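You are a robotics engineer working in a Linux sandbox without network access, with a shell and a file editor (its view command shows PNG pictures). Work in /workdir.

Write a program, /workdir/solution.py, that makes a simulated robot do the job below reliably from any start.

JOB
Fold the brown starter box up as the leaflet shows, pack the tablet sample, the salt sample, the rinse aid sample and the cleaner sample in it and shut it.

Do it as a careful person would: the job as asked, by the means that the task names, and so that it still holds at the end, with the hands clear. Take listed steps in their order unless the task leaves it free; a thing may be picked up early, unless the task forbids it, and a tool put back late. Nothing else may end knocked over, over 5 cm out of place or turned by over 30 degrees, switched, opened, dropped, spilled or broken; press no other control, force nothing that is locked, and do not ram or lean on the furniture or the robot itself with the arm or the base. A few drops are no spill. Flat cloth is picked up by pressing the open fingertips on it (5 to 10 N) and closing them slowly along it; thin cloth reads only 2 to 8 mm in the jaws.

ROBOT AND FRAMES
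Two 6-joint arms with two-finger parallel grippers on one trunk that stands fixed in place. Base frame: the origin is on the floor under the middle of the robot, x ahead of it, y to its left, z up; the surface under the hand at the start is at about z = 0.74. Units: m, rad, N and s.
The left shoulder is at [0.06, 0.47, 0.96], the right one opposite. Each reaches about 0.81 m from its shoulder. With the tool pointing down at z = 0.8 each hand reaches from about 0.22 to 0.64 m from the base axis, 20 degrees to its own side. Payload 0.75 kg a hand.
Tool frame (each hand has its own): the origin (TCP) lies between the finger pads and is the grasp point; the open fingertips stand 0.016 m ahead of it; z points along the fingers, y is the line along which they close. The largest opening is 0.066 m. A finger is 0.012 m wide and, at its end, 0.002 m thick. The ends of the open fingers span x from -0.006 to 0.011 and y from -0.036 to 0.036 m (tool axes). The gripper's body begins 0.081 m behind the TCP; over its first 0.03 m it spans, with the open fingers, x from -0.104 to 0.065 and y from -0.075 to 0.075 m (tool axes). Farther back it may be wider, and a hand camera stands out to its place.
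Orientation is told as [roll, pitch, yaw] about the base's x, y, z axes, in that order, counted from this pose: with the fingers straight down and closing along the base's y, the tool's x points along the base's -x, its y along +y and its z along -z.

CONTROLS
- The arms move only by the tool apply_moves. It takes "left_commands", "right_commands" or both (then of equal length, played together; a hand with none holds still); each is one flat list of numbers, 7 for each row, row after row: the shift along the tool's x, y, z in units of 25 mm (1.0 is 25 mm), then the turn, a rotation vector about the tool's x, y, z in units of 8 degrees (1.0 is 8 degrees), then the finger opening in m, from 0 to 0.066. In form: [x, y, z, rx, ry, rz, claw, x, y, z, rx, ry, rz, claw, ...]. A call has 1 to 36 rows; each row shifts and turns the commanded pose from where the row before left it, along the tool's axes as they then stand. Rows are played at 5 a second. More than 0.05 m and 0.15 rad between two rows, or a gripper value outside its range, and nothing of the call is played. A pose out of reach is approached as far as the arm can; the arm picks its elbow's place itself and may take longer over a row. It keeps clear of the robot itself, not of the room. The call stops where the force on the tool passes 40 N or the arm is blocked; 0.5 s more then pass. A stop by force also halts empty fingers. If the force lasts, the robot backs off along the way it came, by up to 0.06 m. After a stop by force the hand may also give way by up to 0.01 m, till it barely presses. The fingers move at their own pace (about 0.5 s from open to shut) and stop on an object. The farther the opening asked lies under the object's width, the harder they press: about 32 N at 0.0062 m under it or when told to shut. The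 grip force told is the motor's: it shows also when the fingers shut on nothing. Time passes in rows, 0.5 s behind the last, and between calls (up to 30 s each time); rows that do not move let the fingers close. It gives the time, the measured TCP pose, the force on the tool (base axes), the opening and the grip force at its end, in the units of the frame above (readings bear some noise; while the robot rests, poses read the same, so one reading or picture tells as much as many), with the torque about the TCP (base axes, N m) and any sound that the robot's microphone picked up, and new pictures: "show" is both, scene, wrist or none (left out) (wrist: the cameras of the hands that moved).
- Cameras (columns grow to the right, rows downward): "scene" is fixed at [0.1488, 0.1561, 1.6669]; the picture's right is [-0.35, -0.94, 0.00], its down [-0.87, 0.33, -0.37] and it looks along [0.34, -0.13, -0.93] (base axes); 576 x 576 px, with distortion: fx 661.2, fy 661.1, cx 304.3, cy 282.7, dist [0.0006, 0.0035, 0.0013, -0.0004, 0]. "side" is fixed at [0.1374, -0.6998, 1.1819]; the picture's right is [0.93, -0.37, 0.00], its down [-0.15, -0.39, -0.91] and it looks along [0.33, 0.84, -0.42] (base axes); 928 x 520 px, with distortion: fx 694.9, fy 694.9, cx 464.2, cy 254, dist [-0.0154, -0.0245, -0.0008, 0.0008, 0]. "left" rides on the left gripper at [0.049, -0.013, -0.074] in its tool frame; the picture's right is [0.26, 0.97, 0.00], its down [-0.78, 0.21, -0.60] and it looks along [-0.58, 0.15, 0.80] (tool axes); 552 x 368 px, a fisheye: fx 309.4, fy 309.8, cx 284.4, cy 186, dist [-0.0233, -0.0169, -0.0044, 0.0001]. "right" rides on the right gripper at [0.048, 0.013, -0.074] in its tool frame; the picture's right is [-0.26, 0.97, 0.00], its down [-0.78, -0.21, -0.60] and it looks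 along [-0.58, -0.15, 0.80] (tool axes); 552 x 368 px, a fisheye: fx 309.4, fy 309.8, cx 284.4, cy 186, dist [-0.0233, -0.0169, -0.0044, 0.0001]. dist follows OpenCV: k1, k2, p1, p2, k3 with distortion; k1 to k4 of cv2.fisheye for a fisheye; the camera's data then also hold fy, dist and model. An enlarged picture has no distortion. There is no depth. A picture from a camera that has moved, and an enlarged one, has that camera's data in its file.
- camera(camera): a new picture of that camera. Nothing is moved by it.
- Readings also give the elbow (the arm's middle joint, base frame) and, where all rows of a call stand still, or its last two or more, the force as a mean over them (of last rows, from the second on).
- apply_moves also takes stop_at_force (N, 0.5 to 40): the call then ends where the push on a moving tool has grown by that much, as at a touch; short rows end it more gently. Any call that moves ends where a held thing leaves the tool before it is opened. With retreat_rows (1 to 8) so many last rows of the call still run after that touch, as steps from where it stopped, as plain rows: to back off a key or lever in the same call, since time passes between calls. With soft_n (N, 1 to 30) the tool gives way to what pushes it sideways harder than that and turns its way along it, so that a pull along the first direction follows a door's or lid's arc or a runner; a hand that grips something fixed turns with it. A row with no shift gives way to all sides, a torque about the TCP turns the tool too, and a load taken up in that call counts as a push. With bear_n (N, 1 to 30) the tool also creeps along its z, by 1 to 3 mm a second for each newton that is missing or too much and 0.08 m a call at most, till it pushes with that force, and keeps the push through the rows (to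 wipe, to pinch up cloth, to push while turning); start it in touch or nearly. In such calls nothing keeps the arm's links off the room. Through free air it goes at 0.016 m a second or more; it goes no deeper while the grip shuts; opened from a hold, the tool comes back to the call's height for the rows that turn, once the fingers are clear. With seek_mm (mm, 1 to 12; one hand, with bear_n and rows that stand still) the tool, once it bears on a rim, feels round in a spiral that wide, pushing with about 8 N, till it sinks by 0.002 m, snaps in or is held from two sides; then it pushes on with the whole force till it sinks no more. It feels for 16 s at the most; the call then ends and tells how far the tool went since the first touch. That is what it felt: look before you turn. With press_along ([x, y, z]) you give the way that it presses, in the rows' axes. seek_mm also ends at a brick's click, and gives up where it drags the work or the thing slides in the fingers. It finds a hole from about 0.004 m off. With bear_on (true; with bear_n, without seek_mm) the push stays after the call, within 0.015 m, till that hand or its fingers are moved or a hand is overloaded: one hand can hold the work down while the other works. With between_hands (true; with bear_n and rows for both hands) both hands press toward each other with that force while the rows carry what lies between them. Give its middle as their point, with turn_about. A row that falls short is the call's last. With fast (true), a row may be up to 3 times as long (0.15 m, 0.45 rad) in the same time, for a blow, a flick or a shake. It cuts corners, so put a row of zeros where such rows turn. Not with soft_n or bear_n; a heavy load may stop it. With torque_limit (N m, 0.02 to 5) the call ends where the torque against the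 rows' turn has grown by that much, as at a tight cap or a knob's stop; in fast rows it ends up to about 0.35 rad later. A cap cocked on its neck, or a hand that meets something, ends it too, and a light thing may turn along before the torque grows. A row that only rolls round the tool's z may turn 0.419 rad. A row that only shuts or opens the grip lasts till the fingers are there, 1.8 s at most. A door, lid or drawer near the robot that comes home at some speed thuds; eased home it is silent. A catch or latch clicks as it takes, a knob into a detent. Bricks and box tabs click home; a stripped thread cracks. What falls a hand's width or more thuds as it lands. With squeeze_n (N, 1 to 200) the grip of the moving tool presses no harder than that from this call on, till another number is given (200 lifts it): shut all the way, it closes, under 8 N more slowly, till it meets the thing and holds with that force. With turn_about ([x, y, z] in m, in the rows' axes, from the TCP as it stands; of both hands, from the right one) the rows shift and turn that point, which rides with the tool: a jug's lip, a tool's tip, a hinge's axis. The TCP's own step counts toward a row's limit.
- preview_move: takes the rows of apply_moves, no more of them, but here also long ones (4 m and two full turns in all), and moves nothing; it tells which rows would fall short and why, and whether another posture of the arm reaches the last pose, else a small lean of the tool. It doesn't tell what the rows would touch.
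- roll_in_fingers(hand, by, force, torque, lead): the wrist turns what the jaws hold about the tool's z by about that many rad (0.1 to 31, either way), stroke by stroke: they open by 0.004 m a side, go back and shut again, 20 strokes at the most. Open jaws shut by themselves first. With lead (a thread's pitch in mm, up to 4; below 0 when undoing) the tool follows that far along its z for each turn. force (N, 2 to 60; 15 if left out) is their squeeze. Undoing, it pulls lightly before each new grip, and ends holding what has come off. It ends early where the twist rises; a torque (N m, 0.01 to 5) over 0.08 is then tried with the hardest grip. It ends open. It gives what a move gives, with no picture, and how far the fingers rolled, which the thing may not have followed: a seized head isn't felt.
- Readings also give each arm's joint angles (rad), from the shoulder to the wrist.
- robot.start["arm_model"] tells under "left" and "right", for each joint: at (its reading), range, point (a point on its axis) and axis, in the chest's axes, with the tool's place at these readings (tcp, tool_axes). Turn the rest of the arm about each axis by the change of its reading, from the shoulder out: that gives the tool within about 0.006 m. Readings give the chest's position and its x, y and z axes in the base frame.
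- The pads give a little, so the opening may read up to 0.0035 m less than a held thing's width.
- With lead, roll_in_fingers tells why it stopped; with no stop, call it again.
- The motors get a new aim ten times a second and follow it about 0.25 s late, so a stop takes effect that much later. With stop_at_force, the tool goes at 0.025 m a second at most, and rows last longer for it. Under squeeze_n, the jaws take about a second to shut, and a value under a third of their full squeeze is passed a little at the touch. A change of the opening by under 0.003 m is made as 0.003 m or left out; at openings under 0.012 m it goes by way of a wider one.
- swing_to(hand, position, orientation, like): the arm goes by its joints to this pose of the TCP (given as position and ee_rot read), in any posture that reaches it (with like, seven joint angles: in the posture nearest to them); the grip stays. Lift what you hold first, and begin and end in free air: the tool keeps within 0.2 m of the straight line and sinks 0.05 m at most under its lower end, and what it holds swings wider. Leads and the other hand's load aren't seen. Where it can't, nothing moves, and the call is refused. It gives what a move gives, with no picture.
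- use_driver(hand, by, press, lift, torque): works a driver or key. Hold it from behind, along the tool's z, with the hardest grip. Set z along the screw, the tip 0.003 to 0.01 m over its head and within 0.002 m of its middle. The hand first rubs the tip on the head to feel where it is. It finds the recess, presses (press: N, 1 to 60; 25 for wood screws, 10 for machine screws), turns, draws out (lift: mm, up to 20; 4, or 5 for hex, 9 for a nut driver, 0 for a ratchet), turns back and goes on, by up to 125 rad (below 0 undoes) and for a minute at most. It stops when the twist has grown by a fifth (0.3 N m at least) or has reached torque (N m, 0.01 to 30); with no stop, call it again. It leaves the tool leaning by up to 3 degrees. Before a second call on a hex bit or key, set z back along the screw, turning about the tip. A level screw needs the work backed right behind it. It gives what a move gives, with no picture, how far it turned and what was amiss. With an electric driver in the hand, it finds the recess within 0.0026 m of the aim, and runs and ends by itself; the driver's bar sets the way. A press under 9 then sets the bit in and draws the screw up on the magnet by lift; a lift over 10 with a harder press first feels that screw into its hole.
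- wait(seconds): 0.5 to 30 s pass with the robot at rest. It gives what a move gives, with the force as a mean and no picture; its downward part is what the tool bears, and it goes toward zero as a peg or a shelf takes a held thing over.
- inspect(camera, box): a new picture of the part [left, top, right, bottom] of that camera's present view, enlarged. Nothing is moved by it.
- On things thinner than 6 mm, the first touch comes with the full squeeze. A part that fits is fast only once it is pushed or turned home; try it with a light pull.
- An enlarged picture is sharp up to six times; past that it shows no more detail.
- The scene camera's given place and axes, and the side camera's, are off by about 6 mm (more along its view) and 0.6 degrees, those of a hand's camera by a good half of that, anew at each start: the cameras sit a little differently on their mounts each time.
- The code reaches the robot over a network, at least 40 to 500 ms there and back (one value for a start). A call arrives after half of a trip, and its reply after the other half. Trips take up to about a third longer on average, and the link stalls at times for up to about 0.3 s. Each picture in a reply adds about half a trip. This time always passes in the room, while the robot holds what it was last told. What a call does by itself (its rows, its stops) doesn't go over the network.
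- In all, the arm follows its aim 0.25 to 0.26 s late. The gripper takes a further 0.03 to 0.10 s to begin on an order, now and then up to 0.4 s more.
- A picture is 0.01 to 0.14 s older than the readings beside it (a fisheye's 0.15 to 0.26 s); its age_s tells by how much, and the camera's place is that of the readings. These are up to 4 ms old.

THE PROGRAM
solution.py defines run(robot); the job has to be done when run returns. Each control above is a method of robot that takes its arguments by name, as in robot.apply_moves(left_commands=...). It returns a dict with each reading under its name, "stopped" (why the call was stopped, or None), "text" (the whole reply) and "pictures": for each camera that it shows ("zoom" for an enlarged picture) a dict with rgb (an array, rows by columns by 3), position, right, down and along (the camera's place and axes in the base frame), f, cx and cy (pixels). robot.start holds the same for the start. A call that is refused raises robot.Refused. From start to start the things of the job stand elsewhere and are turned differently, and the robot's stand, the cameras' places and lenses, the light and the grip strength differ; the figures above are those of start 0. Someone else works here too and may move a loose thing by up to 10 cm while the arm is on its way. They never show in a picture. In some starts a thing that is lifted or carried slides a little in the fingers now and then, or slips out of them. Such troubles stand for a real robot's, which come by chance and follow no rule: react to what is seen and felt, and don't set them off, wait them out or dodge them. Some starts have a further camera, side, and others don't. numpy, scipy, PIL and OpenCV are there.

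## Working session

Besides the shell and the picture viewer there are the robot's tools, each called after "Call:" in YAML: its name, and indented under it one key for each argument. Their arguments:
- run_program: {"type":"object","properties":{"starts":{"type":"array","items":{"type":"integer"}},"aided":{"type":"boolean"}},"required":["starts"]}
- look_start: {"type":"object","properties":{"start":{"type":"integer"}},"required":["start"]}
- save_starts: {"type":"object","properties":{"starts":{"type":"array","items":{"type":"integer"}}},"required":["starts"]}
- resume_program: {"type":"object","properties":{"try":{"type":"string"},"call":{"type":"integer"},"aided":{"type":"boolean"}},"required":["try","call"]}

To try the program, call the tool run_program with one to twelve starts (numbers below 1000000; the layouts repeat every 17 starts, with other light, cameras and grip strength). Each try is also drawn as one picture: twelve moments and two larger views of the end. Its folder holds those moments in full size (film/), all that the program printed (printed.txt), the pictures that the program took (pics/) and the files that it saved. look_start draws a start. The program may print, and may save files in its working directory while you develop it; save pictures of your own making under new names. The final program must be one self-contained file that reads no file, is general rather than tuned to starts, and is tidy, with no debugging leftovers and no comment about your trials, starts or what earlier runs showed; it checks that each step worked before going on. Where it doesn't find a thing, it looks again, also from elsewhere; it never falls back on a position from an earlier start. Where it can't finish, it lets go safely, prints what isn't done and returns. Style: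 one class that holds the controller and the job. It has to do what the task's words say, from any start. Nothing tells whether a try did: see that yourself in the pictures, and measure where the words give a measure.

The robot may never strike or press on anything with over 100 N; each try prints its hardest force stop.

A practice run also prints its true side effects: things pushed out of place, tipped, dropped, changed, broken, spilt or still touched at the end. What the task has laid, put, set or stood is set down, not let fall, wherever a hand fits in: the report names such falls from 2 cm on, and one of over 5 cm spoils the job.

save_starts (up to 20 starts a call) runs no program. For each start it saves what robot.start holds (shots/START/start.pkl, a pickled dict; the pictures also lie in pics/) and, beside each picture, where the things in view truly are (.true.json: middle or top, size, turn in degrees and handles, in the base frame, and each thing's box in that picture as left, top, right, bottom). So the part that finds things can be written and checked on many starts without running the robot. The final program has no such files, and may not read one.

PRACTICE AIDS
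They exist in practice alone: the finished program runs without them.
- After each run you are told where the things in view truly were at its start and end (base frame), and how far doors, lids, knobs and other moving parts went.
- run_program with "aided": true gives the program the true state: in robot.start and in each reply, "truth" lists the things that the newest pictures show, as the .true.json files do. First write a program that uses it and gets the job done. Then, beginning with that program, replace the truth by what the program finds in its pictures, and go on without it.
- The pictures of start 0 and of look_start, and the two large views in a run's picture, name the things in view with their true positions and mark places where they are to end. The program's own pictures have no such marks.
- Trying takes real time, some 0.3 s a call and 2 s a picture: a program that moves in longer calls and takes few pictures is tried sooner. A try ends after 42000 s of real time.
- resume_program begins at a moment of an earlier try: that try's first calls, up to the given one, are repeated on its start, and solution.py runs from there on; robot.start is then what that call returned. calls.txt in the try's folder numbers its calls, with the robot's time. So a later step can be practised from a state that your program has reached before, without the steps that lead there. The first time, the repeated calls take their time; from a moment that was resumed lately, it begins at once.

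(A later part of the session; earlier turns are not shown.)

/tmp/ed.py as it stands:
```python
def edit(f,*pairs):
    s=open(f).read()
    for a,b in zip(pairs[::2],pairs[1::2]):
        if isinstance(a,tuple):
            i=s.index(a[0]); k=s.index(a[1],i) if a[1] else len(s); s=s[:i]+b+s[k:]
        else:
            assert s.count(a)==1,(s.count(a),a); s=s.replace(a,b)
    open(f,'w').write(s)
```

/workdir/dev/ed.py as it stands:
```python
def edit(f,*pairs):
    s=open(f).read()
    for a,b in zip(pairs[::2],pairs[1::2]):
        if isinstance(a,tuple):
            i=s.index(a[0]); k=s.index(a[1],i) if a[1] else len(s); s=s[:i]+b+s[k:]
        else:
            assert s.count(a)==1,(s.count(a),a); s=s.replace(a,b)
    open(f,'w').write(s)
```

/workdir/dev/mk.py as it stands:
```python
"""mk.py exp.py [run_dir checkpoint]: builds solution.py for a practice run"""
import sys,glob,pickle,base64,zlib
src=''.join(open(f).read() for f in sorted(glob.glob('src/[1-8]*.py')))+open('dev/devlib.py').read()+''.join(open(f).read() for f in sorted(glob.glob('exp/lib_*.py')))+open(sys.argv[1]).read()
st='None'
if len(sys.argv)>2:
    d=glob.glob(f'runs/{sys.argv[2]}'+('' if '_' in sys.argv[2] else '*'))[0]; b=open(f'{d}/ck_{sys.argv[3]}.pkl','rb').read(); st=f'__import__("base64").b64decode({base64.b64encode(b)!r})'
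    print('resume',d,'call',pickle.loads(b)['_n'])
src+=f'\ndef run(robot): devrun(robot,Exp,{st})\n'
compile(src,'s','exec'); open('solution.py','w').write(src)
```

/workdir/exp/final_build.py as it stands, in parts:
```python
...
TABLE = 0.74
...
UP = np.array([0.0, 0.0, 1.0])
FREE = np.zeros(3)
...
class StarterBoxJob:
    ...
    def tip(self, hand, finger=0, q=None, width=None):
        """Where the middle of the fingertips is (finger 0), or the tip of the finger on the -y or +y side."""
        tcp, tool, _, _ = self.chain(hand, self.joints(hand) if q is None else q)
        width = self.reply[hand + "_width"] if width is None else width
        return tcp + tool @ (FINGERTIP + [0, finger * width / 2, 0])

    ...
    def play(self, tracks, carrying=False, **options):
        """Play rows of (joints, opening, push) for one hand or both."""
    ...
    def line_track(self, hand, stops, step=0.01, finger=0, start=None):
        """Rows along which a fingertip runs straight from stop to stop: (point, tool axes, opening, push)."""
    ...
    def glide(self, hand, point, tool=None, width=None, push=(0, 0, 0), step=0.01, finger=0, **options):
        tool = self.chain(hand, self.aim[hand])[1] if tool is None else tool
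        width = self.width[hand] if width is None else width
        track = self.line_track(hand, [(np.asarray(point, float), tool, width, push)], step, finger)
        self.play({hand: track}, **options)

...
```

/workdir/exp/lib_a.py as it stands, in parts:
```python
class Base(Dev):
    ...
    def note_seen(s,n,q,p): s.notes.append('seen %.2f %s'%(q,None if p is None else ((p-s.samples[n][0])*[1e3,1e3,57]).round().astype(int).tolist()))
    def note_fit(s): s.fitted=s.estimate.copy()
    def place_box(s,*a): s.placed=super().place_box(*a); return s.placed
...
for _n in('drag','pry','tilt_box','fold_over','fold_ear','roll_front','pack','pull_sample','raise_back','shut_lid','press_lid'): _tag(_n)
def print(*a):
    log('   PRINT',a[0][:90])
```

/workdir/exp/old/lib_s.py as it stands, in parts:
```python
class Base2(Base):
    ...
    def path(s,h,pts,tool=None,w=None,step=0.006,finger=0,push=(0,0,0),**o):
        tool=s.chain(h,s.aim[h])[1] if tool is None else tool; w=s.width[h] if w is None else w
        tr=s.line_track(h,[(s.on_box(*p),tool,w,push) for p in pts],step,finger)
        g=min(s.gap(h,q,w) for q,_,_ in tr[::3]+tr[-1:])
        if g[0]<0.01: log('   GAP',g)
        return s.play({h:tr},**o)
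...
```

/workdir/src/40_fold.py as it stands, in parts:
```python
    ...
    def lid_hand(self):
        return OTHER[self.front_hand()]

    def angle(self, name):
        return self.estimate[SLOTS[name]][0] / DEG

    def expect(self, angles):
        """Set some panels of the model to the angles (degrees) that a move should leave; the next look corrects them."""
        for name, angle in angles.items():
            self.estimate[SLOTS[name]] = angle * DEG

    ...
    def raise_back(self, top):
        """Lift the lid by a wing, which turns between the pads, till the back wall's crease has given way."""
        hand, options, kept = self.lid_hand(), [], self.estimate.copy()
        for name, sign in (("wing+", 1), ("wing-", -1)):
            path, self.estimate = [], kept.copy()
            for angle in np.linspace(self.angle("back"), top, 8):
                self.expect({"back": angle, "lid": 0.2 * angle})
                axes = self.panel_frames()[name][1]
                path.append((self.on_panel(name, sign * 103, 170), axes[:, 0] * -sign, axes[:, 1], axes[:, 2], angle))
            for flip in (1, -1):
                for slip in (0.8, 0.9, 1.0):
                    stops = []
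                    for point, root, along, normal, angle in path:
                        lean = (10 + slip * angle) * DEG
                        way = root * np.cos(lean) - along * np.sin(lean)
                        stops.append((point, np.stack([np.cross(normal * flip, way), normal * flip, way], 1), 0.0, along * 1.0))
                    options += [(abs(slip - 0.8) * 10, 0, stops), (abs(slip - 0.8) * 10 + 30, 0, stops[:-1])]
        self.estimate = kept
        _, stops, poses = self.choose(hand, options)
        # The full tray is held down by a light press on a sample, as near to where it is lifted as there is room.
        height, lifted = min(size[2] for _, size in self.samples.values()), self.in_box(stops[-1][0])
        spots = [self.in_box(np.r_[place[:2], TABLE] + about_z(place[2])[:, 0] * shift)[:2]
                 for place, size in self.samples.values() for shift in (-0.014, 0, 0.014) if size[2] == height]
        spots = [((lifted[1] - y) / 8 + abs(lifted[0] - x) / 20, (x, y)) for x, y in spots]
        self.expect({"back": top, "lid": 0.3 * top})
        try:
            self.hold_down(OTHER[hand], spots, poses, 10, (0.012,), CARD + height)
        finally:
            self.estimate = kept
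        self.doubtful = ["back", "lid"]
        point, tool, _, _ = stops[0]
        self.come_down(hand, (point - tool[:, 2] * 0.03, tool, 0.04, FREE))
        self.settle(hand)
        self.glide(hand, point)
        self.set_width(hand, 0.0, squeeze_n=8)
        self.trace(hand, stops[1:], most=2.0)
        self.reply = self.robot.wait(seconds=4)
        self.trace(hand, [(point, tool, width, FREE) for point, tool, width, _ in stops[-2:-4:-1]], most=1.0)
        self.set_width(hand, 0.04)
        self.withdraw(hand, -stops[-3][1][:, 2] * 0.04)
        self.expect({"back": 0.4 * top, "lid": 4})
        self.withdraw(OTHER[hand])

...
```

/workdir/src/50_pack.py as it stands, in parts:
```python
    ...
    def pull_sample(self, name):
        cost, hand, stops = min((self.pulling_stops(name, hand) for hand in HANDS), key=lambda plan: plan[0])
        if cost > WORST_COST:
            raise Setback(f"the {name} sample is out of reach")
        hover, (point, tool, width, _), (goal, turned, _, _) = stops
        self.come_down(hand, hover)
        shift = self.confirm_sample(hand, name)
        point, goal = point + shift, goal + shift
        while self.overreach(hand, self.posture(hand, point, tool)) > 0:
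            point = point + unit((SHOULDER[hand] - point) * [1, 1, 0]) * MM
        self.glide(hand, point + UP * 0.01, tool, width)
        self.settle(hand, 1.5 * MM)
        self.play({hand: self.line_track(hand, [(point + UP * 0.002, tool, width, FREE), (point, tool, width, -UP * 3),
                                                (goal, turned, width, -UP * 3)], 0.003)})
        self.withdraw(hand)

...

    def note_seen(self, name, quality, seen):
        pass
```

```bash
cd /workdir && python3 - <<'EOF'
import sys
sys.path.insert(0,'dev')
from ed import edit
edit('src/40_fold.py', '''        hand, options, kept = self.lid_hand(), [], self.estimate.copy()
''', '''        hand, options, kept = self.lid_hand(), [], self.estimate.copy()
        shapes = np.linspace((self.angle("back"), self.angle("lid")), (top, max(0.2 * top, 0.7 * self.angle("lid"))), 8)
''', '''            for angle in np.linspace(self.angle("back"), top, 8):
                self.expect({"back": angle, "lid": 0.2 * angle})
''', '''            for back, lid in shapes:
                self.expect({"back": back, "lid": lid})
''', '''axes[:, 1], axes[:, 2], angle))''', '''axes[:, 1], axes[:, 2], back + lid))''',
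'''for slip in (0.8, 0.9, 1.0):''', '''for slip in (0.67, 0.75, 0.83):''',
'''[(abs(slip - 0.8) * 10, 0, stops), (abs(slip - 0.8) * 10 + 30, 0, stops[:-1])]''', '''[((slip - 0.67) * 12, 0, stops), ((slip - 0.67) * 12 + 30, 0, stops[:-1])]''',
'''self.expect({"back": top, "lid": 0.3 * top})''', '''self.expect({"back": top, "lid": shapes[-1, 1] + 7})''',
'''self.expect({"back": 0.4 * top, "lid": 4})''', '''self.expect({"back": 0.4 * top, "lid": max(4, self.angle("lid"))})''')
edit('src/50_pack.py', '''        self.play({hand: self.line_track(hand, [(point + UP * 0.002, tool, width, FREE), (point, tool, width, -UP * 3),
                                                (goal, turned, width, -UP * 3)], 0.003)})
''', '''        press = -UP * (1.5 + 1.5 * self.tries["pull", name])
        self.play({hand: self.line_track(hand, [(point + UP * 0.002, tool, width, FREE), (point, tool, width, press)], 0.003)})
        self.note_touch(hand)
        self.glide(hand, goal, turned, push=press, step=0.003)
        self.note_touch(hand)
''', '''    def note_seen(self, name, quality, seen):
        pass
''', '''    def note_seen(self, name, quality, seen):
        pass

    def note_touch(self, hand):
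        pass
''')
edit('exp/lib_a.py', '''    def note_fit(s)''', '''    def note_touch(s,h): s.notes.append('z%.0f/%.0f F%s'%((s.tip(h,0,s.aim[h])[2]-TABLE)*1e3,(s.tip(h)[2]-TABLE)*1e3,np.round(s.reply[h+'_contact_force']).astype(int).tolist()))
    def note_fit(s)''', '''def print(*a):''', '''_rb=Base.raise_back
def _raise_back(s,top):
    s.verbose=2; s.only=('back','lid')
    try: return _rb(s,top)
    finally: s.verbose=0; s.only=None
Base.raise_back=_raise_back
def print(*a):''')
EOF
sed -n '/def raise_back/,/def on_lid/p' src/40_fold.py | head -22; python3 dev/mk.py exp/all.py
```

```text
    def raise_back(self, top):
        """Lift the lid by a wing, which turns between the pads, till the back wall's crease has given way."""
        hand, options, kept = self.lid_hand(), [], self.estimate.copy()
        shapes = np.linspace((self.angle("back"), self.angle("lid")), (top, max(0.2 * top, 0.7 * self.angle("lid"))), 8)
        for name, sign in (("wing+", 1), ("wing-", -1)):
            path, self.estimate = [], kept.copy()
            for back, lid in shapes:
                self.expect({"back": back, "lid": lid})
                axes = self.panel_frames()[name][1]
                path.append((self.on_panel(name, sign * 103, 170), axes[:, 0] * -sign, axes[:, 1], axes[:, 2], back + lid))
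            for flip in (1, -1):
                for slip in (0.67, 0.75, 0.83):
                    stops = []
                    for point, root, along, normal, angle in path:
                        lean = (10 + slip * angle) * DEG
                        way = root * np.cos(lean) - along * np.sin(lean)
                        stops.append((point, np.stack([np.cross(normal * flip, way), normal * flip, way], 1), 0.0, along * 1.0))
                    options += [((slip - 0.67) * 12, 0, stops), ((slip - 0.67) * 12 + 30, 0, stops[:-1])]
        self.estimate = kept
        _, stops, poses = self.choose(hand, options)
        # The full tray is held down by a light press on a sample, as near to where it is lifted as there is room.
        height, lifted = min(size[2] for _, size in self.samples.values()), self.in_box(stops[-1][0])
```

Call:
run_program:
  starts: [1011,1012,1013,1014,1015,1016,1017,1018,1019,1029]
  aided: true

```text
start 1011: the program ran to its end; ended at 2559 s after 1418 calls; force stops 0; side effects: none; picture: runs/119_start1011/film.png
truly, at the start (base frame, m): brown starter box middle [0.368, -0.008, 0.741], turned -156.0 degrees; tablet sample middle [0.673, -0.125, 0.749], turned 150.0 degrees; brown starter box inside top [0.368, -0.01, 0.743], turned -156.0 degrees; salt sample middle [0.525, 0.195, 0.749], turned 36.0 degrees; rinse aid sample middle [0.59, -0.015, 0.749], turned -23.0 degrees; cleaner sample middle [0.63, -0.212, 0.749], turned -139.0 degrees; brown starter box lid flap middle [0.476, -0.253, 0.741], turned to 0.0 degrees (shut 90.0, open 0.0); brown starter box lid middle [0.442, -0.176, 0.741], turned to 0.0 degrees (shut 90.0, open 0.0); brown starter box right lid wing middle [0.348, -0.22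, 0.741], turned to 0.0 degrees (shut 90.0, open 0.0); brown starter box left lid wing middle [0.538, -0.136, 0.741], turned to 0.0 degrees (shut 90.0, open 0.0); brown starter box left front ear middle [0.433, 0.127, 0.741], turned to -0.0 degrees (shut 90.0, open 0.0); brown starter box inner wall middle [0.309, 0.125, 0.741], turned to 0.0 degrees (shut 90.0, open 0.0); brass hose adapter middle [0.358, 0.312, 0.759], turned -90.0 degrees; brown starter box wall top middle [0.319, 0.102, 0.741], turned to -0.0 degrees (shut 90.0, open 0.0); sink stopper middle [0.633, -0.363, 0.757], turned -90.0 degrees; brown starter box front wall middle [0.329, 0.078, 0.741], turned to -0.0 degrees (shut 90.0, open 0.0)
truly, at the end (base frame, m): brown starter box middle [0.397, 0.037, 0.741], turned 179.0 degrees; tablet sample middle [0.632, -0.131, 0.771], turned 82.0 degrees; brown starter box inside top [0.397, 0.036, 0.743], turned 179.0 degrees; salt sample middle [0.365, 0.062, 0.752], turned 89.0 degrees; rinse aid sample middle [0.431, 0.0, 0.752], turned -3.0 degrees; cleaner sample middle [0.361, 0.002, 0.752], turned 177.0 degrees; green flow restrictor middle [0.353, 0.43, 0.746], turned -90.0 degrees; yellow strainer middle [0.348, 0.375, 0.75], turned -90.0 degrees; brass hose adapter middle [0.358, 0.312, 0.759], turned -90.0 degrees; bamboo tray middle [0.423, -0.463, 0.751], turned -90.0 degrees; orange coil middle [0.446, 0.411, 0.755], turned -95.0 degrees; blue coil middle [0.446, 0.329, 0.755], turned -83.0 degrees; inlet valve body middle [0.452, 0.54, 0.765], turned -90.0 degrees; brown starter box lid flap middle [0.391, -0.22, 0.758], turned to 63.7 degrees (shut 90.0, open 0.0); black yoke middle [0.533, 0.37, 0.75], turned -86.0 degrees; brown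 starter box right lid wing middle [0.307, -0.147, 0.758], turned to 93.4 degrees (shut 90.0, open 0.0)
truly, parts that move: brown starter box lid flap turns from 90 (shut) to 0 (open) degrees: 0 at the start, 0 to 111.3 on the way, 63.7 at the end; brown starter box lid turns from 90 (shut) to 0 (open) degrees: 0 at the start, -0.1 to 2.4 on the way, -0 at the end; brown starter box right lid wing turns from 90 (shut) to 0 (open) degrees: 0 at the start, 0 to 156.9 on the way, 93.4 at the end; brown starter box left lid wing turns from 90 (shut) to 0 (open) degrees: 0 at the start, 0 to 172 on the way, 102.8 at the end; brown starter box left front ear turns from 90 (shut) to 0 (open) degrees: -0 at the start, -27.9 to 132.3 on the way, 89.6 at the end; brown starter box inner wall turns from 90 (shut) to 0 (open) degrees: 0 at the start, 0 to 107 on the way, 98.6 at the end; brown starter box wall top turns from 90 (shut) to 0 (open) degrees: -0 at the start, -0 to 97.7 on the way, 80.3 at the end; brown starter box front wall turns from 90 (shut) to 0 (open) degrees: -0 at the start, -0 to 90.9 on the way, 89.4 at the end
EXC

start 1012: the program ran to its end; ended at 2516 s after 1328 calls; force stops 0; side effects: none; picture: runs/119_start1012/film.png
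truly, at the start (base frame, m): brown starter box middle [0.445, 0.059, 0.741], turned 27.0 degrees; tablet sample middle [0.657, 0.218, 0.749], turned 3.0 degrees; brown starter box inside top [0.444, 0.061, 0.743], turned 27.0 degrees; salt sample middle [0.657, 0.123, 0.749], turned 34.0 degrees; rinse aid sample middle [0.592, -0.12, 0.749], turned -135.0 degrees; cleaner sample middle [0.677, -0.156, 0.749], turned -76.0 degrees; brown starter box left lid wing middle [0.268, 0.179, 0.741], turned to 0.0 degrees (shut 90.0, open 0.0); brown starter box lid middle [0.362, 0.223, 0.741], turned to -0.0 degrees (shut 90.0, open 0.0); brown starter box left back ear middle [0.301, 0.092, 0.741], turned to 0.0 degrees (shut 90.0, open 0.0); brown starter box back wall middle [0.402, 0.144, 0.741], turned to -0.0 degrees (shut 90.0, open 0.0); brown starter box lid flap middle [0.325, 0.299, 0.741], turned to 0.0 degrees (shut 90.0, open 0.0); brown starter box left side middle [0.343, 0.008, 0.741], turned to 0.0 degrees (shut 90.0, open 0.0); brown starter box right lid wing middle [0.454, 0.272, 0.741], turned to 0.0 degrees (shut 90.0, open 0.0); brass hose adapter middle [0.408, 0.362, 0.759], turned -90.0 degrees; brown starter box right back ear middle [0.504, 0.194, 0.741], turned to 0.0 degrees (shut 90.0, open 0.0); brown starter box right side middle [0.547, 0.111, 0.741], turned to 0.0 degrees (shut 90.0, open 0.0)
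truly, at the end (base frame, m): brown starter box middle [0.386, -0.061, 0.741], turned -1.0 degrees; tablet sample middle [0.353, -0.082, 0.752], turned -92.0 degrees; brown starter box inside top [0.387, -0.06, 0.743], turned -1.0 degrees; salt sample middle [0.418, -0.081, 0.752], turned -91.0 degrees; rinse aid sample middle [0.354, -0.024, 0.752], turned -1.0 degrees; cleaner sample middle [0.416, -0.027, 0.752], turned 178.0 degrees; yellow strainer middle [0.398, 0.425, 0.75], turned -90.0 degrees; brass hose adapter middle [0.408, 0.362, 0.759], turned -90.0 degrees; green flow restrictor middle [0.403, 0.48, 0.746], turned -90.0 degrees; bamboo tray middle [0.473, -0.413, 0.751], turned -90.0 degrees; orange coil middle [0.496, 0.461, 0.755], turned -95.0 degrees; blue coil middle [0.496, 0.379, 0.755], turned -83.0 degrees; inlet valve body middle [0.502, 0.59, 0.765], turned -90.0 degrees; black yoke middle [0.583, 0.42, 0.75], turned -86.0 degrees; brown starter box wall top middle [0.385, -0.13, 0.787], turned to 81.2 degrees (shut 90.0, open 0.0); brown starter box left front ear middle [0.322, -0.129, 0.764], turned to 89.6 degrees (shut 90.0, open 0.0)
truly, parts that move: brown starter box left lid wing turns from 90 (shut) to 0 (open) degrees: 0 at the start, 0 to 168.8 on the way, 99.1 at the end; brown starter box lid turns from 90 (shut) to 0 (open) degrees: -0 at the start, -1 to 92.8 on the way, 92.8 at the end; brown starter box left back ear turns from 90 (shut) to 0 (open) degrees: 0 at the start, -75 to 140.8 on the way, 89.3 at the end; brown starter box back wall turns from 90 (shut) to 0 (open) degrees: -0 at the start, -3 to 90.6 on the way, 87.2 at the end; brown starter box lid flap turns from 90 (shut) to 0 (open) degrees: 0 at the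 start, 0 to 108.1 on the way, 86.8 at the end; brown starter box left side turns from 90 (shut) to 0 (open) degrees: 0 at the start, 0 to 159.6 on the way, 89.1 at the end; brown starter box right lid wing turns from 90 (shut) to 0 (open) degrees: 0 at the start, 0 to 170.8 on the way, 101.5 at the end; brown starter box right back ear turns from 90 (shut) to 0 (open) degrees: 0 at the start, -54.5 to 140.6 on the way, 89.3 at the end

start 1013: the program ran to its end; ended at 2290 s after 1227 calls; force stops 0; side effects: none; picture: runs/119_start1013/film.png
truly, at the start (base frame, m): brown starter box middle [0.415, 0.012, 0.741], turned -174.0 degrees; tablet sample middle [0.655, 0.252, 0.749], turned -73.0 degrees; brown starter box inside top [0.415, 0.01, 0.743], turned -174.0 degrees; salt sample middle [0.629, 0.135, 0.749], turned -91.0 degrees; rinse aid sample middle [0.673, -0.157, 0.749], turned -172.0 degrees; cleaner sample middle [0.729, -0.252, 0.749], turned 52.0 degrees; steel plunger middle [0.483, 0.688, 0.765], turned -90.0 degrees; plunger block middle [0.483, 0.71, 0.748], turned -90.0 degrees; inlet valve body middle [0.502, 0.54, 0.765], turned -90.0 degrees; bamboo tray middle [0.473, -0.463, 0.751], turned -90.0 degrees; green flow restrictor middle [0.403, 0.43, 0.746], turned -90.0 degrees; yellow strainer middle [0.398, 0.375, 0.75], turned -90.0 degrees; orange coil middle [0.496, 0.411, 0.755], turned -95.0 degrees
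truly, at the end (base frame, m): brown starter box middle [0.387, 0.049, 0.741], turned -179.0 degrees; tablet sample middle [0.417, 0.068, 0.752], turned -89.0 degrees; brown starter box inside top [0.387, 0.048, 0.743], turned -179.0 degrees; salt sample middle [0.356, 0.069, 0.752], turned -89.0 degrees; rinse aid sample middle [0.42, 0.015, 0.752], turned 178.0 degrees; cleaner sample middle [0.348, 0.015, 0.752], turned 1.0 degrees; yellow strainer middle [0.398, 0.375, 0.75], turned -90.0 degrees; green flow restrictor middle [0.403, 0.43, 0.746], turned -90.0 degrees; brass hose adapter middle [0.408, 0.312, 0.759], turned -90.0 degrees; bamboo tray middle [0.473, -0.463, 0.751], turned -90.0 degrees; orange coil middle [0.496, 0.411, 0.755], turned -95.0 degrees; blue coil middle [0.496, 0.329, 0.755], turned -83.0 degrees; inlet valve body middle [0.502, 0.54, 0.765], turned -90.0 degrees; black yoke middle [0.583, 0.37, 0.75], turned -86.0 degrees; brown starter box wall top middle [0.387, 0.118, 0.787], turned to 80.4 degrees (shut 90.0, open 0.0); brown starter box right front ear middle [0.323, 0.117, 0.765], turned to 89.6 degrees (shut 90.0, open 0.0)
truly, parts that move: brown starter box inner wall turns from 90 (shut) to 0 (open) degrees: 0 at the start, -1.4 to 109.5 on the way, 98.5 at the end; brown starter box wall top turns from 90 (shut) to 0 (open) degrees: -0 at the start, -0 to 97.8 on the way, 80.4 at the end; brown starter box lid flap turns from 90 (shut) to 0 (open) degrees: 0 at the start, 0 to 114.2 on the way, 87.9 at the end; brown starter box right lid wing turns from 90 (shut) to 0 (open) degrees: 0 at the start, 0 to 157.4 on the way, 91.7 at the end; brown starter box back wall turns from 90 (shut) to 0 (open) degrees: -0 at the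 start, -3.1 to 90.6 on the way, 87.2 at the end; brown starter box right side turns from 90 (shut) to 0 (open) degrees: 0 at the start, 0 to 148.6 on the way, 89 at the end; brown starter box right back ear turns from 90 (shut) to 0 (open) degrees: 0 at the start, -36.1 to 143 on the way, 89.3 at the end; brown starter box front wall turns from 90 (shut) to 0 (open) degrees: -0 at the start, -0 to 90.8 on the way, 89.4 at the end

start 1014: the program ran to its end; ended at 2297 s after 1199 calls; force stops 0; side effects: none; picture: runs/119_start1014/film.png
truly, at the start (base frame, m): brown starter box middle [0.367, -0.141, 0.741], turned 170.0 degrees; tablet sample middle [0.529, 0.119, 0.749], turned -55.0 degrees; brown starter box inside top [0.367, -0.143, 0.743], turned 170.0 degrees; salt sample middle [0.55, 0.016, 0.749], turned 83.0 degrees; rinse aid sample middle [0.602, -0.072, 0.749], turned -34.0 degrees; cleaner sample middle [0.555, -0.207, 0.749], turned 42.0 degrees; brass hose adapter middle [0.358, 0.212, 0.759], turned -90.0 degrees; brown starter box inner wall middle [0.392, 0.002, 0.741], turned to 0.0 degrees (shut 90.0, open 0.0); brown starter box wall top middle [0.388, -0.023, 0.741], turned to 0.0 degrees (shut 90.0, open 0.0); brown starter box right front ear middle [0.271, -0.026, 0.741], turned to -0.0 degrees (shut 90.0, open 0.0); blue coil middle [0.446, 0.229, 0.755], turned -83.0 degrees; brown starter box front wall middle [0.383, -0.049, 0.741], turned to -0.0 degrees (shut 90.0, open 0.0); brown starter box back wall middle [0.351, -0.234, 0.741], turned to -0.0 degrees (shut 90.0, open 0.0); yellow strainer middle [0.348, 0.275, 0.75], turned -90.0 degrees; brown starter box lid middle [0.335, -0.322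, 0.741], turned to 0.0 degrees (shut 90.0, open 0.0); brown starter box left back ear middle [0.463, -0.253, 0.741], turned to 0.0 degrees (shut 90.0, open 0.0)
truly, at the end (base frame, m): brown starter box middle [0.394, 0.057, 0.741], turned -179.0 degrees; tablet sample middle [0.426, 0.081, 0.752], turned -90.0 degrees; brown starter box inside top [0.394, 0.055, 0.743], turned -179.0 degrees; salt sample middle [0.361, 0.078, 0.752], turned 92.0 degrees; rinse aid sample middle [0.427, 0.023, 0.752], turned 1.0 degrees; cleaner sample middle [0.361, 0.02, 0.752], turned 1.0 degrees; green flow restrictor middle [0.353, 0.33, 0.746], turned -90.0 degrees; inlet valve body middle [0.452, 0.44, 0.765], turned -90.0 degrees; yellow strainer middle [0.348, 0.275, 0.75], turned -90.0 degrees; orange coil middle [0.446, 0.311, 0.755], turned -95.0 degrees; bamboo tray middle [0.423, -0.563, 0.751], turned -90.0 degrees; steel plunger middle [0.433, 0.588, 0.765], turned -90.0 degrees; brass hose adapter middle [0.358, 0.212, 0.759], turned -90.0 degrees; plunger block middle [0.433, 0.61, 0.748], turned -90.0 degrees; blue coil middle [0.446, 0.229, 0.755], turned -83.0 degrees; black yoke middle [0.533, 0.27, 0.75], turned -86.0 degrees
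truly, parts that move: brown starter box inner wall turns from 90 (shut) to 0 (open) degrees: 0 at the start, -1.1 to 111.7 on the way, 96.7 at the end; brown starter box wall top turns from 90 (shut) to 0 (open) degrees: 0 at the start, 0 to 97.5 on the way, 82.3 at the end; brown starter box right front ear turns from 90 (shut) to 0 (open) degrees: -0 at the start, -32.6 to 132.6 on the way, 89.6 at the end; brown starter box front wall turns from 90 (shut) to 0 (open) degrees: -0 at the start, -0 to 91.5 on the way, 89.4 at the end; brown starter box back wall turns from 90 (shut) to 0 (open) degrees: -0 at the start, -2.8 to 90.6 on the way, 87.1 at the end; brown starter box lid turns from 90 (shut) to 0 (open) degrees: 0 at the start, -2 to 91.4 on the way, 91.4 at the end; brown starter box left back ear turns from 90 (shut) to 0 (open) degrees: 0 at the start, -25.6 to 140.4 on the way, 89.3 at the end; brown starter box lid flap turns from 90 (shut) to 0 (open) degrees: 0 at the start, 0 to 110.3 on the way, 87.9 at the end

start 1015: the program ran to its end; ended at 2324 s after 1180 calls; force stops 0; side effects: none; picture: runs/119_start1015/film.png
truly, at the start (base frame, m): brown starter box middle [0.428, 0.08, 0.741], turned 171.0 degrees; tablet sample middle [0.618, 0.274, 0.749], turned -47.0 degrees; brown starter box inside top [0.428, 0.078, 0.743], turned 171.0 degrees; salt sample middle [0.638, 0.182, 0.749], turned 92.0 degrees; rinse aid sample middle [0.638, -0.112, 0.749], turned 176.0 degrees; cleaner sample middle [0.628, 0.062, 0.749], turned -57.0 degrees; brown starter box right lid wing middle [0.296, -0.088, 0.741], turned to 0.0 degrees (shut 90.0, open 0.0); brown starter box lid middle [0.4, -0.101, 0.741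], turned to -0.0 degrees (shut 90.0, open 0.0); brown starter box right back ear middle [0.301, 0.005, 0.741], turned to 0.0 degrees (shut 90.0, open 0.0); brown starter box back wall middle [0.413, -0.013, 0.741], turned to -0.0 degrees (shut 90.0, open 0.0); brown starter box lid flap middle [0.387, -0.185, 0.741], turned to 0.0 degrees (shut 90.0, open 0.0); brown starter box left lid wing middle [0.502, -0.12, 0.741], turned to 0.0 degrees (shut 90.0, open 0.0); brown starter box right side middle [0.315, 0.098, 0.741], turned to 0.0 degrees (shut 90.0, open 0.0); brown starter box left back ear middle [0.526, -0.03, 0.741], turned to 0.0 degrees (shut 90.0, open 0.0); brown starter box right front ear middle [0.33, 0.193, 0.741], turned to -0.0 degrees (shut 90.0, open 0.0); brass hose adapter middle [0.358, 0.362, 0.759], turned -90.0 degrees
truly, at the end (base frame, m): brown starter box middle [0.391, 0.06, 0.741], turned 179.0 degrees; tablet sample middle [0.423, 0.083, 0.752], turned -89.0 degrees; brown starter box inside top [0.391, 0.058, 0.743], turned 179.0 degrees; salt sample middle [0.357, 0.083, 0.752], turned 87.0 degrees; rinse aid sample middle [0.427, 0.022, 0.752], turned 177.0 degrees; cleaner sample middle [0.352, 0.027, 0.752], turned 179.0 degrees; yellow strainer middle [0.348, 0.425, 0.75], turned -90.0 degrees; brass hose adapter middle [0.358, 0.362, 0.759], turned -90.0 degrees; green flow restrictor middle [0.353, 0.48, 0.746], turned -90.0 degrees; bamboo tray middle [0.423, -0.413, 0.751], turned -90.0 degrees; orange coil middle [0.446, 0.461, 0.755], turned -95.0 degrees; blue coil middle [0.446, 0.379, 0.755], turned -83.0 degrees; inlet valve body middle [0.452, 0.59, 0.765], turned -90.0 degrees; black yoke middle [0.533,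 0.42, 0.75], turned -86.0 degrees; brown starter box wall top middle [0.391, 0.129, 0.787], turned to 80.1 degrees (shut 90.0, open 0.0); brown starter box right front ear middle [0.328, 0.129, 0.764], turned to 89.6 degrees (shut 90.0, open 0.0)
truly, parts that move: brown starter box right lid wing turns from 90 (shut) to 0 (open) degrees: 0 at the start, 0 to 154.1 on the way, 91.6 at the end; brown starter box lid turns from 90 (shut) to 0 (open) degrees: -0 at the start, -2.3 to 92.4 on the way, 92.4 at the end; brown starter box right back ear turns from 90 (shut) to 0 (open) degrees: 0 at the start, -69.1 to 137.9 on the way, 89.4 at the end; brown starter box back wall turns from 90 (shut) to 0 (open) degrees: -0 at the start, -3.1 to 90.6 on the way, 87.2 at the end; brown starter box lid flap turns from 90 (shut) to 0 (open) degrees: 0 at the start, 0 to 115.1 on the way, 87.1 at the end; brown starter box left lid wing turns from 90 (shut) to 0 (open) degrees: 0 at the start, 0 to 172 on the way, 102.4 at the end; brown starter box right side turns from 90 (shut) to 0 (open) degrees: 0 at the start, 0 to 157.8 on the way, 89.1 at the end; brown starter box left back ear turns from 90 (shut) to 0 (open) degrees: 0 at the start, -35.8 to 141.9 on the way, 89.4 at the end

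start 1016: the program ran to its end; ended at 2093 s after 1127 calls; force stops 0; side effects: none; picture: runs/119_start1016/film.png
truly, at the start (base frame, m): brown starter box middle [0.407, -0.02, 0.741], turned 153.0 degrees; tablet sample middle [0.592, 0.169, 0.749], turned -118.0 degrees; brown starter box inside top [0.407, -0.021, 0.743], turned 153.0 degrees; salt sample middle [0.6, -0.082, 0.749], turned 4.0 degrees; rinse aid sample middle [0.615, -0.185, 0.749], turned 9.0 degrees; cleaner sample middle [0.632, -0.266, 0.749], turned 26.0 degrees; brown starter box lid middle [0.324, -0.183, 0.741], turned to -0.0 degrees (shut 90.0, open 0.0); brown starter box left lid wing middle [0.416, -0.233, 0.741], turned to 0.0 degrees (shut 90.0, open 0.0); brown starter box right side middle [0.306, 0.032, 0.741], turned to 0.0 degrees (shut 90.0, open 0.0); brown starter box lid flap middle [0.286, -0.258, 0.741], turned to 0.0 degrees (shut 90.0, open 0.0); brown starter box right front ear middle [0.35, 0.118, 0.741], turned to -0.0 degrees (shut 90.0, open 0.0); brown starter box back wall middle [0.365, -0.104, 0.741], turned to -0.0 degrees (shut 90.0, open 0.0); brown starter box left back ear middle [0.466, -0.155, 0.741], turned to 0.0 degrees (shut 90.0, open 0.0); brown starter box front wall middle [0.45, 0.064, 0.741], turned to -0.0 degrees (shut 90.0, open 0.0); brass hose adapter middle [0.358, 0.212, 0.759], turned -90.0 degrees; brown starter box wall top middle [0.462, 0.087, 0.741], turned to -0.0 degrees (shut 90.0, open 0.0)
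truly, at the end (base frame, m): brown starter box middle [0.389, 0.063, 0.741], turned -178.0 degrees; tablet sample middle [0.418, 0.087, 0.752], turned -89.0 degrees; brown starter box inside top [0.389, 0.061, 0.743], turned -178.0 degrees; salt sample middle [0.358, 0.08, 0.752], turned 91.0 degrees; rinse aid sample middle [0.424, 0.031, 0.752], turned 2.0 degrees; cleaner sample middle [0.357, 0.028, 0.752], turned 1.0 degrees; green flow restrictor middle [0.353, 0.33, 0.746], turned -90.0 degrees; inlet valve body middle [0.452, 0.44, 0.765], turned -90.0 degrees; yellow strainer middle [0.348, 0.275, 0.75], turned -90.0 degrees; bamboo tray middle [0.423, -0.563, 0.751], turned -90.0 degrees; orange coil middle [0.446, 0.311, 0.755], turned -95.0 degrees; steel plunger middle [0.433, 0.588, 0.765], turned -90.0 degrees; brass hose adapter middle [0.358, 0.212, 0.759], turned -90.0 degrees; plunger block middle [0.433, 0.61, 0.748], turned -90.0 degrees; blue coil middle [0.446, 0.229, 0.755], turned -83.0 degrees; black yoke middle [0.533, 0.27, 0.75], turned -86.0 degrees
truly, parts that move: brown starter box lid turns from 90 (shut) to 0 (open) degrees: -0 at the start, -1.1 to 92.4 on the way, 92.4 at the end; brown starter box left lid wing turns from 90 (shut) to 0 (open) degrees: 0 at the start, -1 to 172 on the way, 102.1 at the end; brown starter box right side turns from 90 (shut) to 0 (open) degrees: 0 at the start, 0 to 150.6 on the way, 89.1 at the end; brown starter box lid flap turns from 90 (shut) to 0 (open) degrees: 0 at the start, 0 to 112.5 on the way, 87.1 at the end; brown starter box right front ear turns from 90 (shut) to 0 (open) degrees: -0 at the start, -44.6 to 131.2 on the way, 89.6 at the end; brown starter box back wall turns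 from 90 (shut) to 0 (open) degrees: -0 at the start, -3 to 90.6 on the way, 87.2 at the end; brown starter box left back ear turns from 90 (shut) to 0 (open) degrees: 0 at the start, -18.7 to 144.3 on the way, 89.4 at the end; brown starter box front wall turns from 90 (shut) to 0 (open) degrees: -0 at the start, -0 to 90.7 on the way, 89.4 at the end

start 1017: the program ran to its end; ended at 2059 s after 1184 calls; force stops 0; side effects: none; picture: runs/119_start1017/film.png
truly, at the start (base frame, m): brown starter box middle [0.456, 0.046, 0.741], turned 144.0 degrees; tablet sample middle [0.689, 0.316, 0.749], turned -30.0 degrees; brown starter box inside top [0.455, 0.045, 0.743], turned 144.0 degrees; salt sample middle [0.629, 0.231, 0.749], turned 173.0 degrees; rinse aid sample middle [0.51, -0.207, 0.749], turned 83.0 degrees; cleaner sample middle [0.64, -0.136, 0.749], turned 103.0 degrees; brown starter box lid middle [0.349, -0.103, 0.741], turned to -0.0 degrees (shut 90.0, open 0.0); brown starter box back wall middle [0.401, -0.03, 0.741], turned to -0.0 degrees (shut 90.0, open 0.0); brown starter box lid flap middle [0.3, -0.171, 0.741], turned to 0.0 degrees (shut 90.0, open 0.0); brown starter box right lid wing middle [0.263, -0.044, 0.741], turned to 0.0 degrees (shut 90.0, open 0.0); brown starter box left lid wing middle [0.432, -0.166, 0.741], turned to 0.0 degrees (shut 90.0, open 0.0); brown starter box right back ear middle [0.309, 0.037, 0.741], turned to 0.0 degrees (shut 90.0, open 0.0); brown starter box left back ear middle [0.494, -0.096, 0.741], turned to 0.0 degrees (shut 90.0, open 0.0); brown starter box right front ear middle [0.42, 0.191, 0.741], turned to -0.0 degrees (shut 90.0, open 0.0); brown starter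 box right side middle [0.364, 0.113, 0.741], turned to 0.0 degrees (shut 90.0, open 0.0); brass hose adapter middle [0.408, 0.362, 0.759], turned -90.0 degrees
truly, at the end (base frame, m): brown starter box middle [0.393, 0.055, 0.741], turned -179.0 degrees; tablet sample middle [0.423, 0.08, 0.752], turned -90.0 degrees; brown starter box inside top [0.393, 0.053, 0.743], turned -179.0 degrees; salt sample middle [0.361, 0.077, 0.752], turned 91.0 degrees; rinse aid sample middle [0.429, 0.019, 0.752], turned 1.0 degrees; cleaner sample middle [0.361, 0.019, 0.752], turned 1.0 degrees; yellow strainer middle [0.398, 0.425, 0.75], turned -90.0 degrees; brass hose adapter middle [0.408, 0.362, 0.759], turned -90.0 degrees; green flow restrictor middle [0.403, 0.48, 0.746], turned -90.0 degrees; bamboo tray middle [0.473, -0.413, 0.751], turned -90.0 degrees; orange coil middle [0.496, 0.461, 0.755], turned -95.0 degrees; blue coil middle [0.496, 0.379, 0.755], turned -83.0 degrees; inlet valve body middle [0.502, 0.59, 0.765], turned -90.0 degrees; black yoke middle [0.583, 0.42, 0.75], turned -86.0 degrees; brown starter box wall top middle [0.391, 0.123, 0.787], turned to 80.4 degrees (shut 90.0, open 0.0); brown starter box right front ear middle [0.328, 0.122, 0.764], turned to 89.6 degrees (shut 90.0, open 0.0)
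truly, parts that move: brown starter box lid turns from 90 (shut) to 0 (open) degrees: -0 at the start, -0.4 to 91.9 on the way, 91.9 at the end; brown starter box back wall turns from 90 (shut) to 0 (open) degrees: -0 at the start, -2.7 to 90.6 on the way, 87.2 at the end; brown starter box lid flap turns from 90 (shut) to 0 (open) degrees: 0 at the start, 0 to 115.6 on the way, 87.5 at the end; brown starter box right lid wing turns from 90 (shut) to 0 (open) degrees: 0 at the start, 0 to 168.7 on the way, 100.1 at the end; brown starter box left lid wing turns from 90 (shut) to 0 (open) degrees: 0 at the start, 0 to 172 on the way, 102.7 at the end; brown starter box right back ear turns from 90 (shut) to 0 (open) degrees: 0 at the start, -38.6 to 138.7 on the way, 89.3 at the end; brown starter box left back ear turns from 90 (shut) to 0 (open) degrees: 0 at the start, -27.9 to 141.5 on the way, 89.3 at the end; brown starter box right front ear turns from 90 (shut) to 0 (open) degrees: -0 at the start, -38.6 to 133.5 on the way, 89.6 at the end

start 1018: the program ran to its end; ended at 2153 s after 1244 calls; force stops 0; side effects: none; picture: runs/119_start1018/film.png
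truly, at the start (base frame, m): brown starter box middle [0.42, 0.073, 0.741], turned 152.0 degrees; tablet sample middle [0.622, 0.22, 0.749], turned 5.0 degrees; brown starter box inside top [0.419, 0.071, 0.743], turned 152.0 degrees; salt sample middle [0.669, 0.13, 0.749], turned 85.0 degrees; rinse aid sample middle [0.623, -0.113, 0.749], turned 171.0 degrees; cleaner sample middle [0.59, -0.037, 0.749], turned 52.0 degrees; brown starter box right front ear middle [0.364, 0.211, 0.741], turned to -0.0 degrees (shut 90.0, open 0.0); brown starter box right side middle [0.319, 0.126, 0.741], turned to 0.0 degrees (shut 90.0, open 0.0); brown starter box front wall middle [0.464, 0.156, 0.741], turned to -0.0 degrees (shut 90.0, open 0.0); brown starter box wall top middle [0.476, 0.179, 0.741], turned to 0.0 degrees (shut 90.0, open 0.0); brown starter box inner wall middle [0.487, 0.202, 0.741], turned to 0.0 degrees (shut 90.0, open 0.0); brown starter box right back ear middle [0.276, 0.043, 0.741], turned to 0.0 degrees (shut 90.0, open 0.0); brass hose adapter middle [0.358, 0.412, 0.759], turned -90.0 degrees; brown starter box back wall middle [0.376, -0.011, 0.741], turned to -0.0 degrees (shut 90.0, open 0.0); brown starter box left front ear middle [0.566, 0.105, 0.741], turned to -0.0 degrees (shut 90.0, open 0.0); blue coil middle [0.446, 0.429, 0.755], turned -83.0 degrees
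truly, at the end (base frame, m): brown starter box middle [0.388, 0.066, 0.741], turned 180.0 degrees; tablet sample middle [0.418, 0.088, 0.752], turned -91.0 degrees; brown starter box inside top [0.388, 0.064, 0.743], turned 180.0 degrees; salt sample middle [0.356, 0.087, 0.752], turned 90.0 degrees; rinse aid sample middle [0.424, 0.032, 0.752], turned 176.0 degrees; cleaner sample middle [0.354, 0.031, 0.752], turned -2.0 degrees; brass hose adapter middle [0.358, 0.412, 0.759], turned -90.0 degrees; yellow strainer middle [0.348, 0.475, 0.75], turned -90.0 degrees; green flow restrictor middle [0.353, 0.53, 0.746], turned -90.0 degrees; blue coil middle [0.446, 0.429, 0.755], turned -83.0 degrees; bamboo tray middle [0.423, -0.363, 0.751], turned -90.0 degrees; orange coil middle [0.446, 0.511, 0.755], turned -95.0 degrees; black yoke middle [0.533, 0.47, 0.75], turned -86.0 degrees; inlet valve body middle [0.452, 0.64, 0.765], turned -90.0 degrees; brown starter box wall top middle [0.389, 0.135, 0.787], turned to 81.3 degrees (shut 90.0, open 0.0); brown starter box right front ear middle [0.325, 0.135, 0.764], turned to 89.6 degrees (shut 90.0, open 0.0)
truly, parts that move: brown starter box right front ear turns from 90 (shut) to 0 (open) degrees: -0 at the start, -70.1 to 134.9 on the way, 89.6 at the end; brown starter box right side turns from 90 (shut) to 0 (open) degrees: 0 at the start, 0 to 158 on the way, 89.3 at the end; brown starter box front wall turns from 90 (shut) to 0 (open) degrees: -0 at the start, -0 to 90.7 on the way, 89.4 at the end; brown starter box wall top turns from 90 (shut) to 0 (open) degrees: 0 at the start, 0 to 98 on the way, 81.3 at the end; brown starter box inner wall turns from 90 (shut) to 0 (open) degrees: 0 at the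 start, -1.4 to 106.2 on the way, 97.7 at the end; brown starter box right back ear turns from 90 (shut) to 0 (open) degrees: 0 at the start, -70 to 134.9 on the way, 89.4 at the end; brown starter box back wall turns from 90 (shut) to 0 (open) degrees: -0 at the start, -3.8 to 90.6 on the way, 87.3 at the end; brown starter box left front ear turns from 90 (shut) to 0 (open) degrees: -0 at the start, -27.9 to 130.9 on the way, 89.6 at the end

start 1019: the program ran to its end; ended at 2066 s after 1209 calls; force stops 0; side effects: none; picture: runs/119_start1019/film.png
truly, at the start (base frame, m): brown starter box middle [0.413, -0.031, 0.741], turned 9.0 degrees; tablet sample middle [0.568, 0.232, 0.749], turned -132.0 degrees; brown starter box inside top [0.413, -0.029, 0.743], turned 9.0 degrees; salt sample middle [0.628, -0.077, 0.749], turned -165.0 degrees; rinse aid sample middle [0.637, -0.148, 0.749], turned -175.0 degrees; cleaner sample middle [0.616, 0.066, 0.749], turned 0.0 degrees; brown starter box inner wall middle [0.435, -0.175, 0.741], turned to 0.0 degrees (shut 90.0, open 0.0); brown starter box wall top middle [0.431, -0.15, 0.741], turned to -0.0 degrees (shut 90.0, open 0.0); brown starter box left front ear middle [0.315, -0.144, 0.741], turned to -0.0 degrees (shut 90.0, open 0.0); brown starter box front wall middle [0.427, -0.124, 0.741], turned to -0.0 degrees (shut 90.0, open 0.0); brown starter box left side middle [0.3, -0.048, 0.741], turned to 0.0 degrees (shut 90.0, open 0.0); brown starter box lid flap middle [0.372, 0.234, 0.741], turned to 0.0 degrees (shut 90.0, open 0.0); brown starter box right front ear middle [0.54, -0.109, 0.741], turned to -0.0 degrees (shut 90.0, open 0.0); brown starter box lid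 middle [0.385, 0.15, 0.741], turned to 0.0 degrees (shut 90.0, open 0.0); brown starter box left lid wing middle [0.282, 0.137, 0.741], turned to 0.0 degrees (shut 90.0, open 0.0); brown starter box right lid wing middle [0.487, 0.169, 0.741], turned to 0.0 degrees (shut 90.0, open 0.0)
truly, at the end (base frame, m): brown starter box middle [0.382, -0.061, 0.741], turned -3.0 degrees; tablet sample middle [0.35, -0.08, 0.752], turned -93.0 degrees; brown starter box inside top [0.382, -0.059, 0.743], turned -3.0 degrees; salt sample middle [0.41, -0.084, 0.752], turned -93.0 degrees; rinse aid sample middle [0.352, -0.026, 0.752], turned 178.0 degrees; cleaner sample middle [0.422, -0.028, 0.752], turned -1.0 degrees; yellow strainer middle [0.348, 0.425, 0.75], turned -90.0 degrees; brass hose adapter middle [0.358, 0.362, 0.759], turned -90.0 degrees; green flow restrictor middle [0.353, 0.48, 0.746], turned -90.0 degrees; bamboo tray middle [0.423, -0.413, 0.751], turned -90.0 degrees; orange coil middle [0.446, 0.461, 0.755], turned -95.0 degrees; blue coil middle [0.446, 0.379, 0.755], turned -83.0 degrees; inlet valve body middle [0.452, 0.59, 0.765], turned -90.0 degrees; black yoke middle [0.533, 0.42, 0.75], turned -86.0 degrees; brown starter box wall top middle [0.378, -0.129, 0.787], turned to 78.3 degrees (shut 90.0, open 0.0); brown starter box left front ear middle [0.315, -0.126, 0.765], turned to 89.6 degrees (shut 90.0, open 0.0)
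truly, parts that move: brown starter box inner wall turns from 90 (shut) to 0 (open) degrees: 0 at the start, -1.4 to 116.3 on the way, 100.6 at the end; brown starter box wall top turns from 90 (shut) to 0 (open) degrees: -0 at the start, -0 to 93.9 on the way, 78.3 at the end; brown starter box left front ear turns from 90 (shut) to 0 (open) degrees: -0 at the start, -54.8 to 131.6 on the way, 89.6 at the end; brown starter box front wall turns from 90 (shut) to 0 (open) degrees: -0 at the start, -0 to 90.6 on the way, 89.5 at the end; brown starter box left side turns from 90 (shut) to 0 (open) degrees: 0 at the start, 0 to 153.4 on the way, 89 at the end; brown starter box lid flap turns from 90 (shut) to 0 (open) degrees: 0 at the start, 0 to 112 on the way, 87.6 at the end; brown starter box right front ear turns from 90 (shut) to 0 (open) degrees: -0 at the start, -43.4 to 132.9 on the way, 89.6 at the end; brown starter box lid turns from 90 (shut) to 0 (open) degrees: 0 at the start, -3.5 to 91.7 on the way, 91.7 at the end

start 1029: the program ran to its end; ended at 2132 s after 1256 calls; force stops 0; side effects: none; picture: runs/119_start1029/film.png
truly, at the start (base frame, m): brown starter box middle [0.445, 0.059, 0.741], turned 27.0 degrees; tablet sample middle [0.657, 0.218, 0.749], turned 3.0 degrees; brown starter box inside top [0.444, 0.061, 0.743], turned 27.0 degrees; salt sample middle [0.657, 0.123, 0.749], turned 34.0 degrees; rinse aid sample middle [0.592, -0.12, 0.749], turned -135.0 degrees; cleaner sample middle [0.677, -0.156, 0.749], turned -76.0 degrees; brown starter box left front ear middle [0.386, -0.078, 0.741], turned to -0.0 degrees (shut 90.0, open 0.0); brown starter box inner wall middle [0.51, -0.071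, 0.741], turned to 0.0 degrees (shut 90.0, open 0.0); brown starter box wall top middle [0.499, -0.048, 0.741], turned to -0.0 degrees (shut 90.0, open 0.0); brown starter box front wall middle [0.487, -0.025, 0.741], turned to -0.0 degrees (shut 90.0, open 0.0); brown starter box left side middle [0.343, 0.008, 0.741], turned to 0.0 degrees (shut 90.0, open 0.0); brown starter box right lid wing middle [0.454, 0.272, 0.741], turned to 0.0 degrees (shut 90.0, open 0.0); brown starter box lid middle [0.362, 0.223, 0.741], turned to -0.0 degrees (shut 90.0, open 0.0); brass hose adapter middle [0.408, 0.362, 0.759], turned -90.0 degrees; brown starter box lid flap middle [0.325, 0.299, 0.741], turned to 0.0 degrees (shut 90.0, open 0.0); brown starter box back wall middle [0.402, 0.144, 0.741], turned to -0.0 degrees (shut 90.0, open 0.0)
truly, at the end (base frame, m): brown starter box middle [0.389, -0.063, 0.741], turned -1.0 degrees; tablet sample middle [0.356, -0.085, 0.752], turned -91.0 degrees; brown starter box inside top [0.389, -0.061, 0.743], turned -1.0 degrees; salt sample middle [0.424, -0.084, 0.752], turned -91.0 degrees; rinse aid sample middle [0.354, -0.029, 0.752], turned -1.0 degrees; cleaner sample middle [0.419, -0.029, 0.752], turned 179.0 degrees; yellow strainer middle [0.398, 0.425, 0.75], turned -90.0 degrees; brass hose adapter middle [0.408, 0.362, 0.759], turned -90.0 degrees; green flow restrictor middle [0.403, 0.48, 0.746], turned -90.0 degrees; bamboo tray middle [0.473, -0.413, 0.751], turned -90.0 degrees; orange coil middle [0.496, 0.461, 0.755], turned -95.0 degrees; blue coil middle [0.496, 0.379, 0.755], turned -83.0 degrees; inlet valve body middle [0.502, 0.59, 0.765], turned -90.0 degrees; black yoke middle [0.583, 0.42, 0.75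], turned -86.0 degrees; brown starter box wall top middle [0.388, -0.131, 0.787], turned to 81.4 degrees (shut 90.0, open 0.0); brown starter box left front ear middle [0.325, -0.131, 0.764], turned to 89.6 degrees (shut 90.0, open 0.0)
truly, parts that move: brown starter box left front ear turns from 90 (shut) to 0 (open) degrees: -0 at the start, -75.1 to 135.8 on the way, 89.6 at the end; brown starter box inner wall turns from 90 (shut) to 0 (open) degrees: 0 at the start, -1.3 to 107 on the way, 97.6 at the end; brown starter box wall top turns from 90 (shut) to 0 (open) degrees: -0 at the start, -0 to 97.6 on the way, 81.4 at the end; brown starter box front wall turns from 90 (shut) to 0 (open) degrees: -0 at the start, -0 to 90.6 on the way, 89.4 at the end; brown starter box left side turns from 90 (shut) to 0 (open) degrees: 0 at the start, 0 to 159.6 on the way, 89.1 at the end; brown starter box right lid wing turns from 90 (shut) to 0 (open) degrees: 0 at the start, 0 to 172 on the way, 102.3 at the end; brown starter box lid turns from 90 (shut) to 0 (open) degrees: -0 at the start, -1.7 to 92.4 on the way, 92.4 at the end; brown starter box lid flap turns from 90 (shut) to 0 (open) degrees: 0 at the start, 0 to 107.4 on the way, 87.1 at the end
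```

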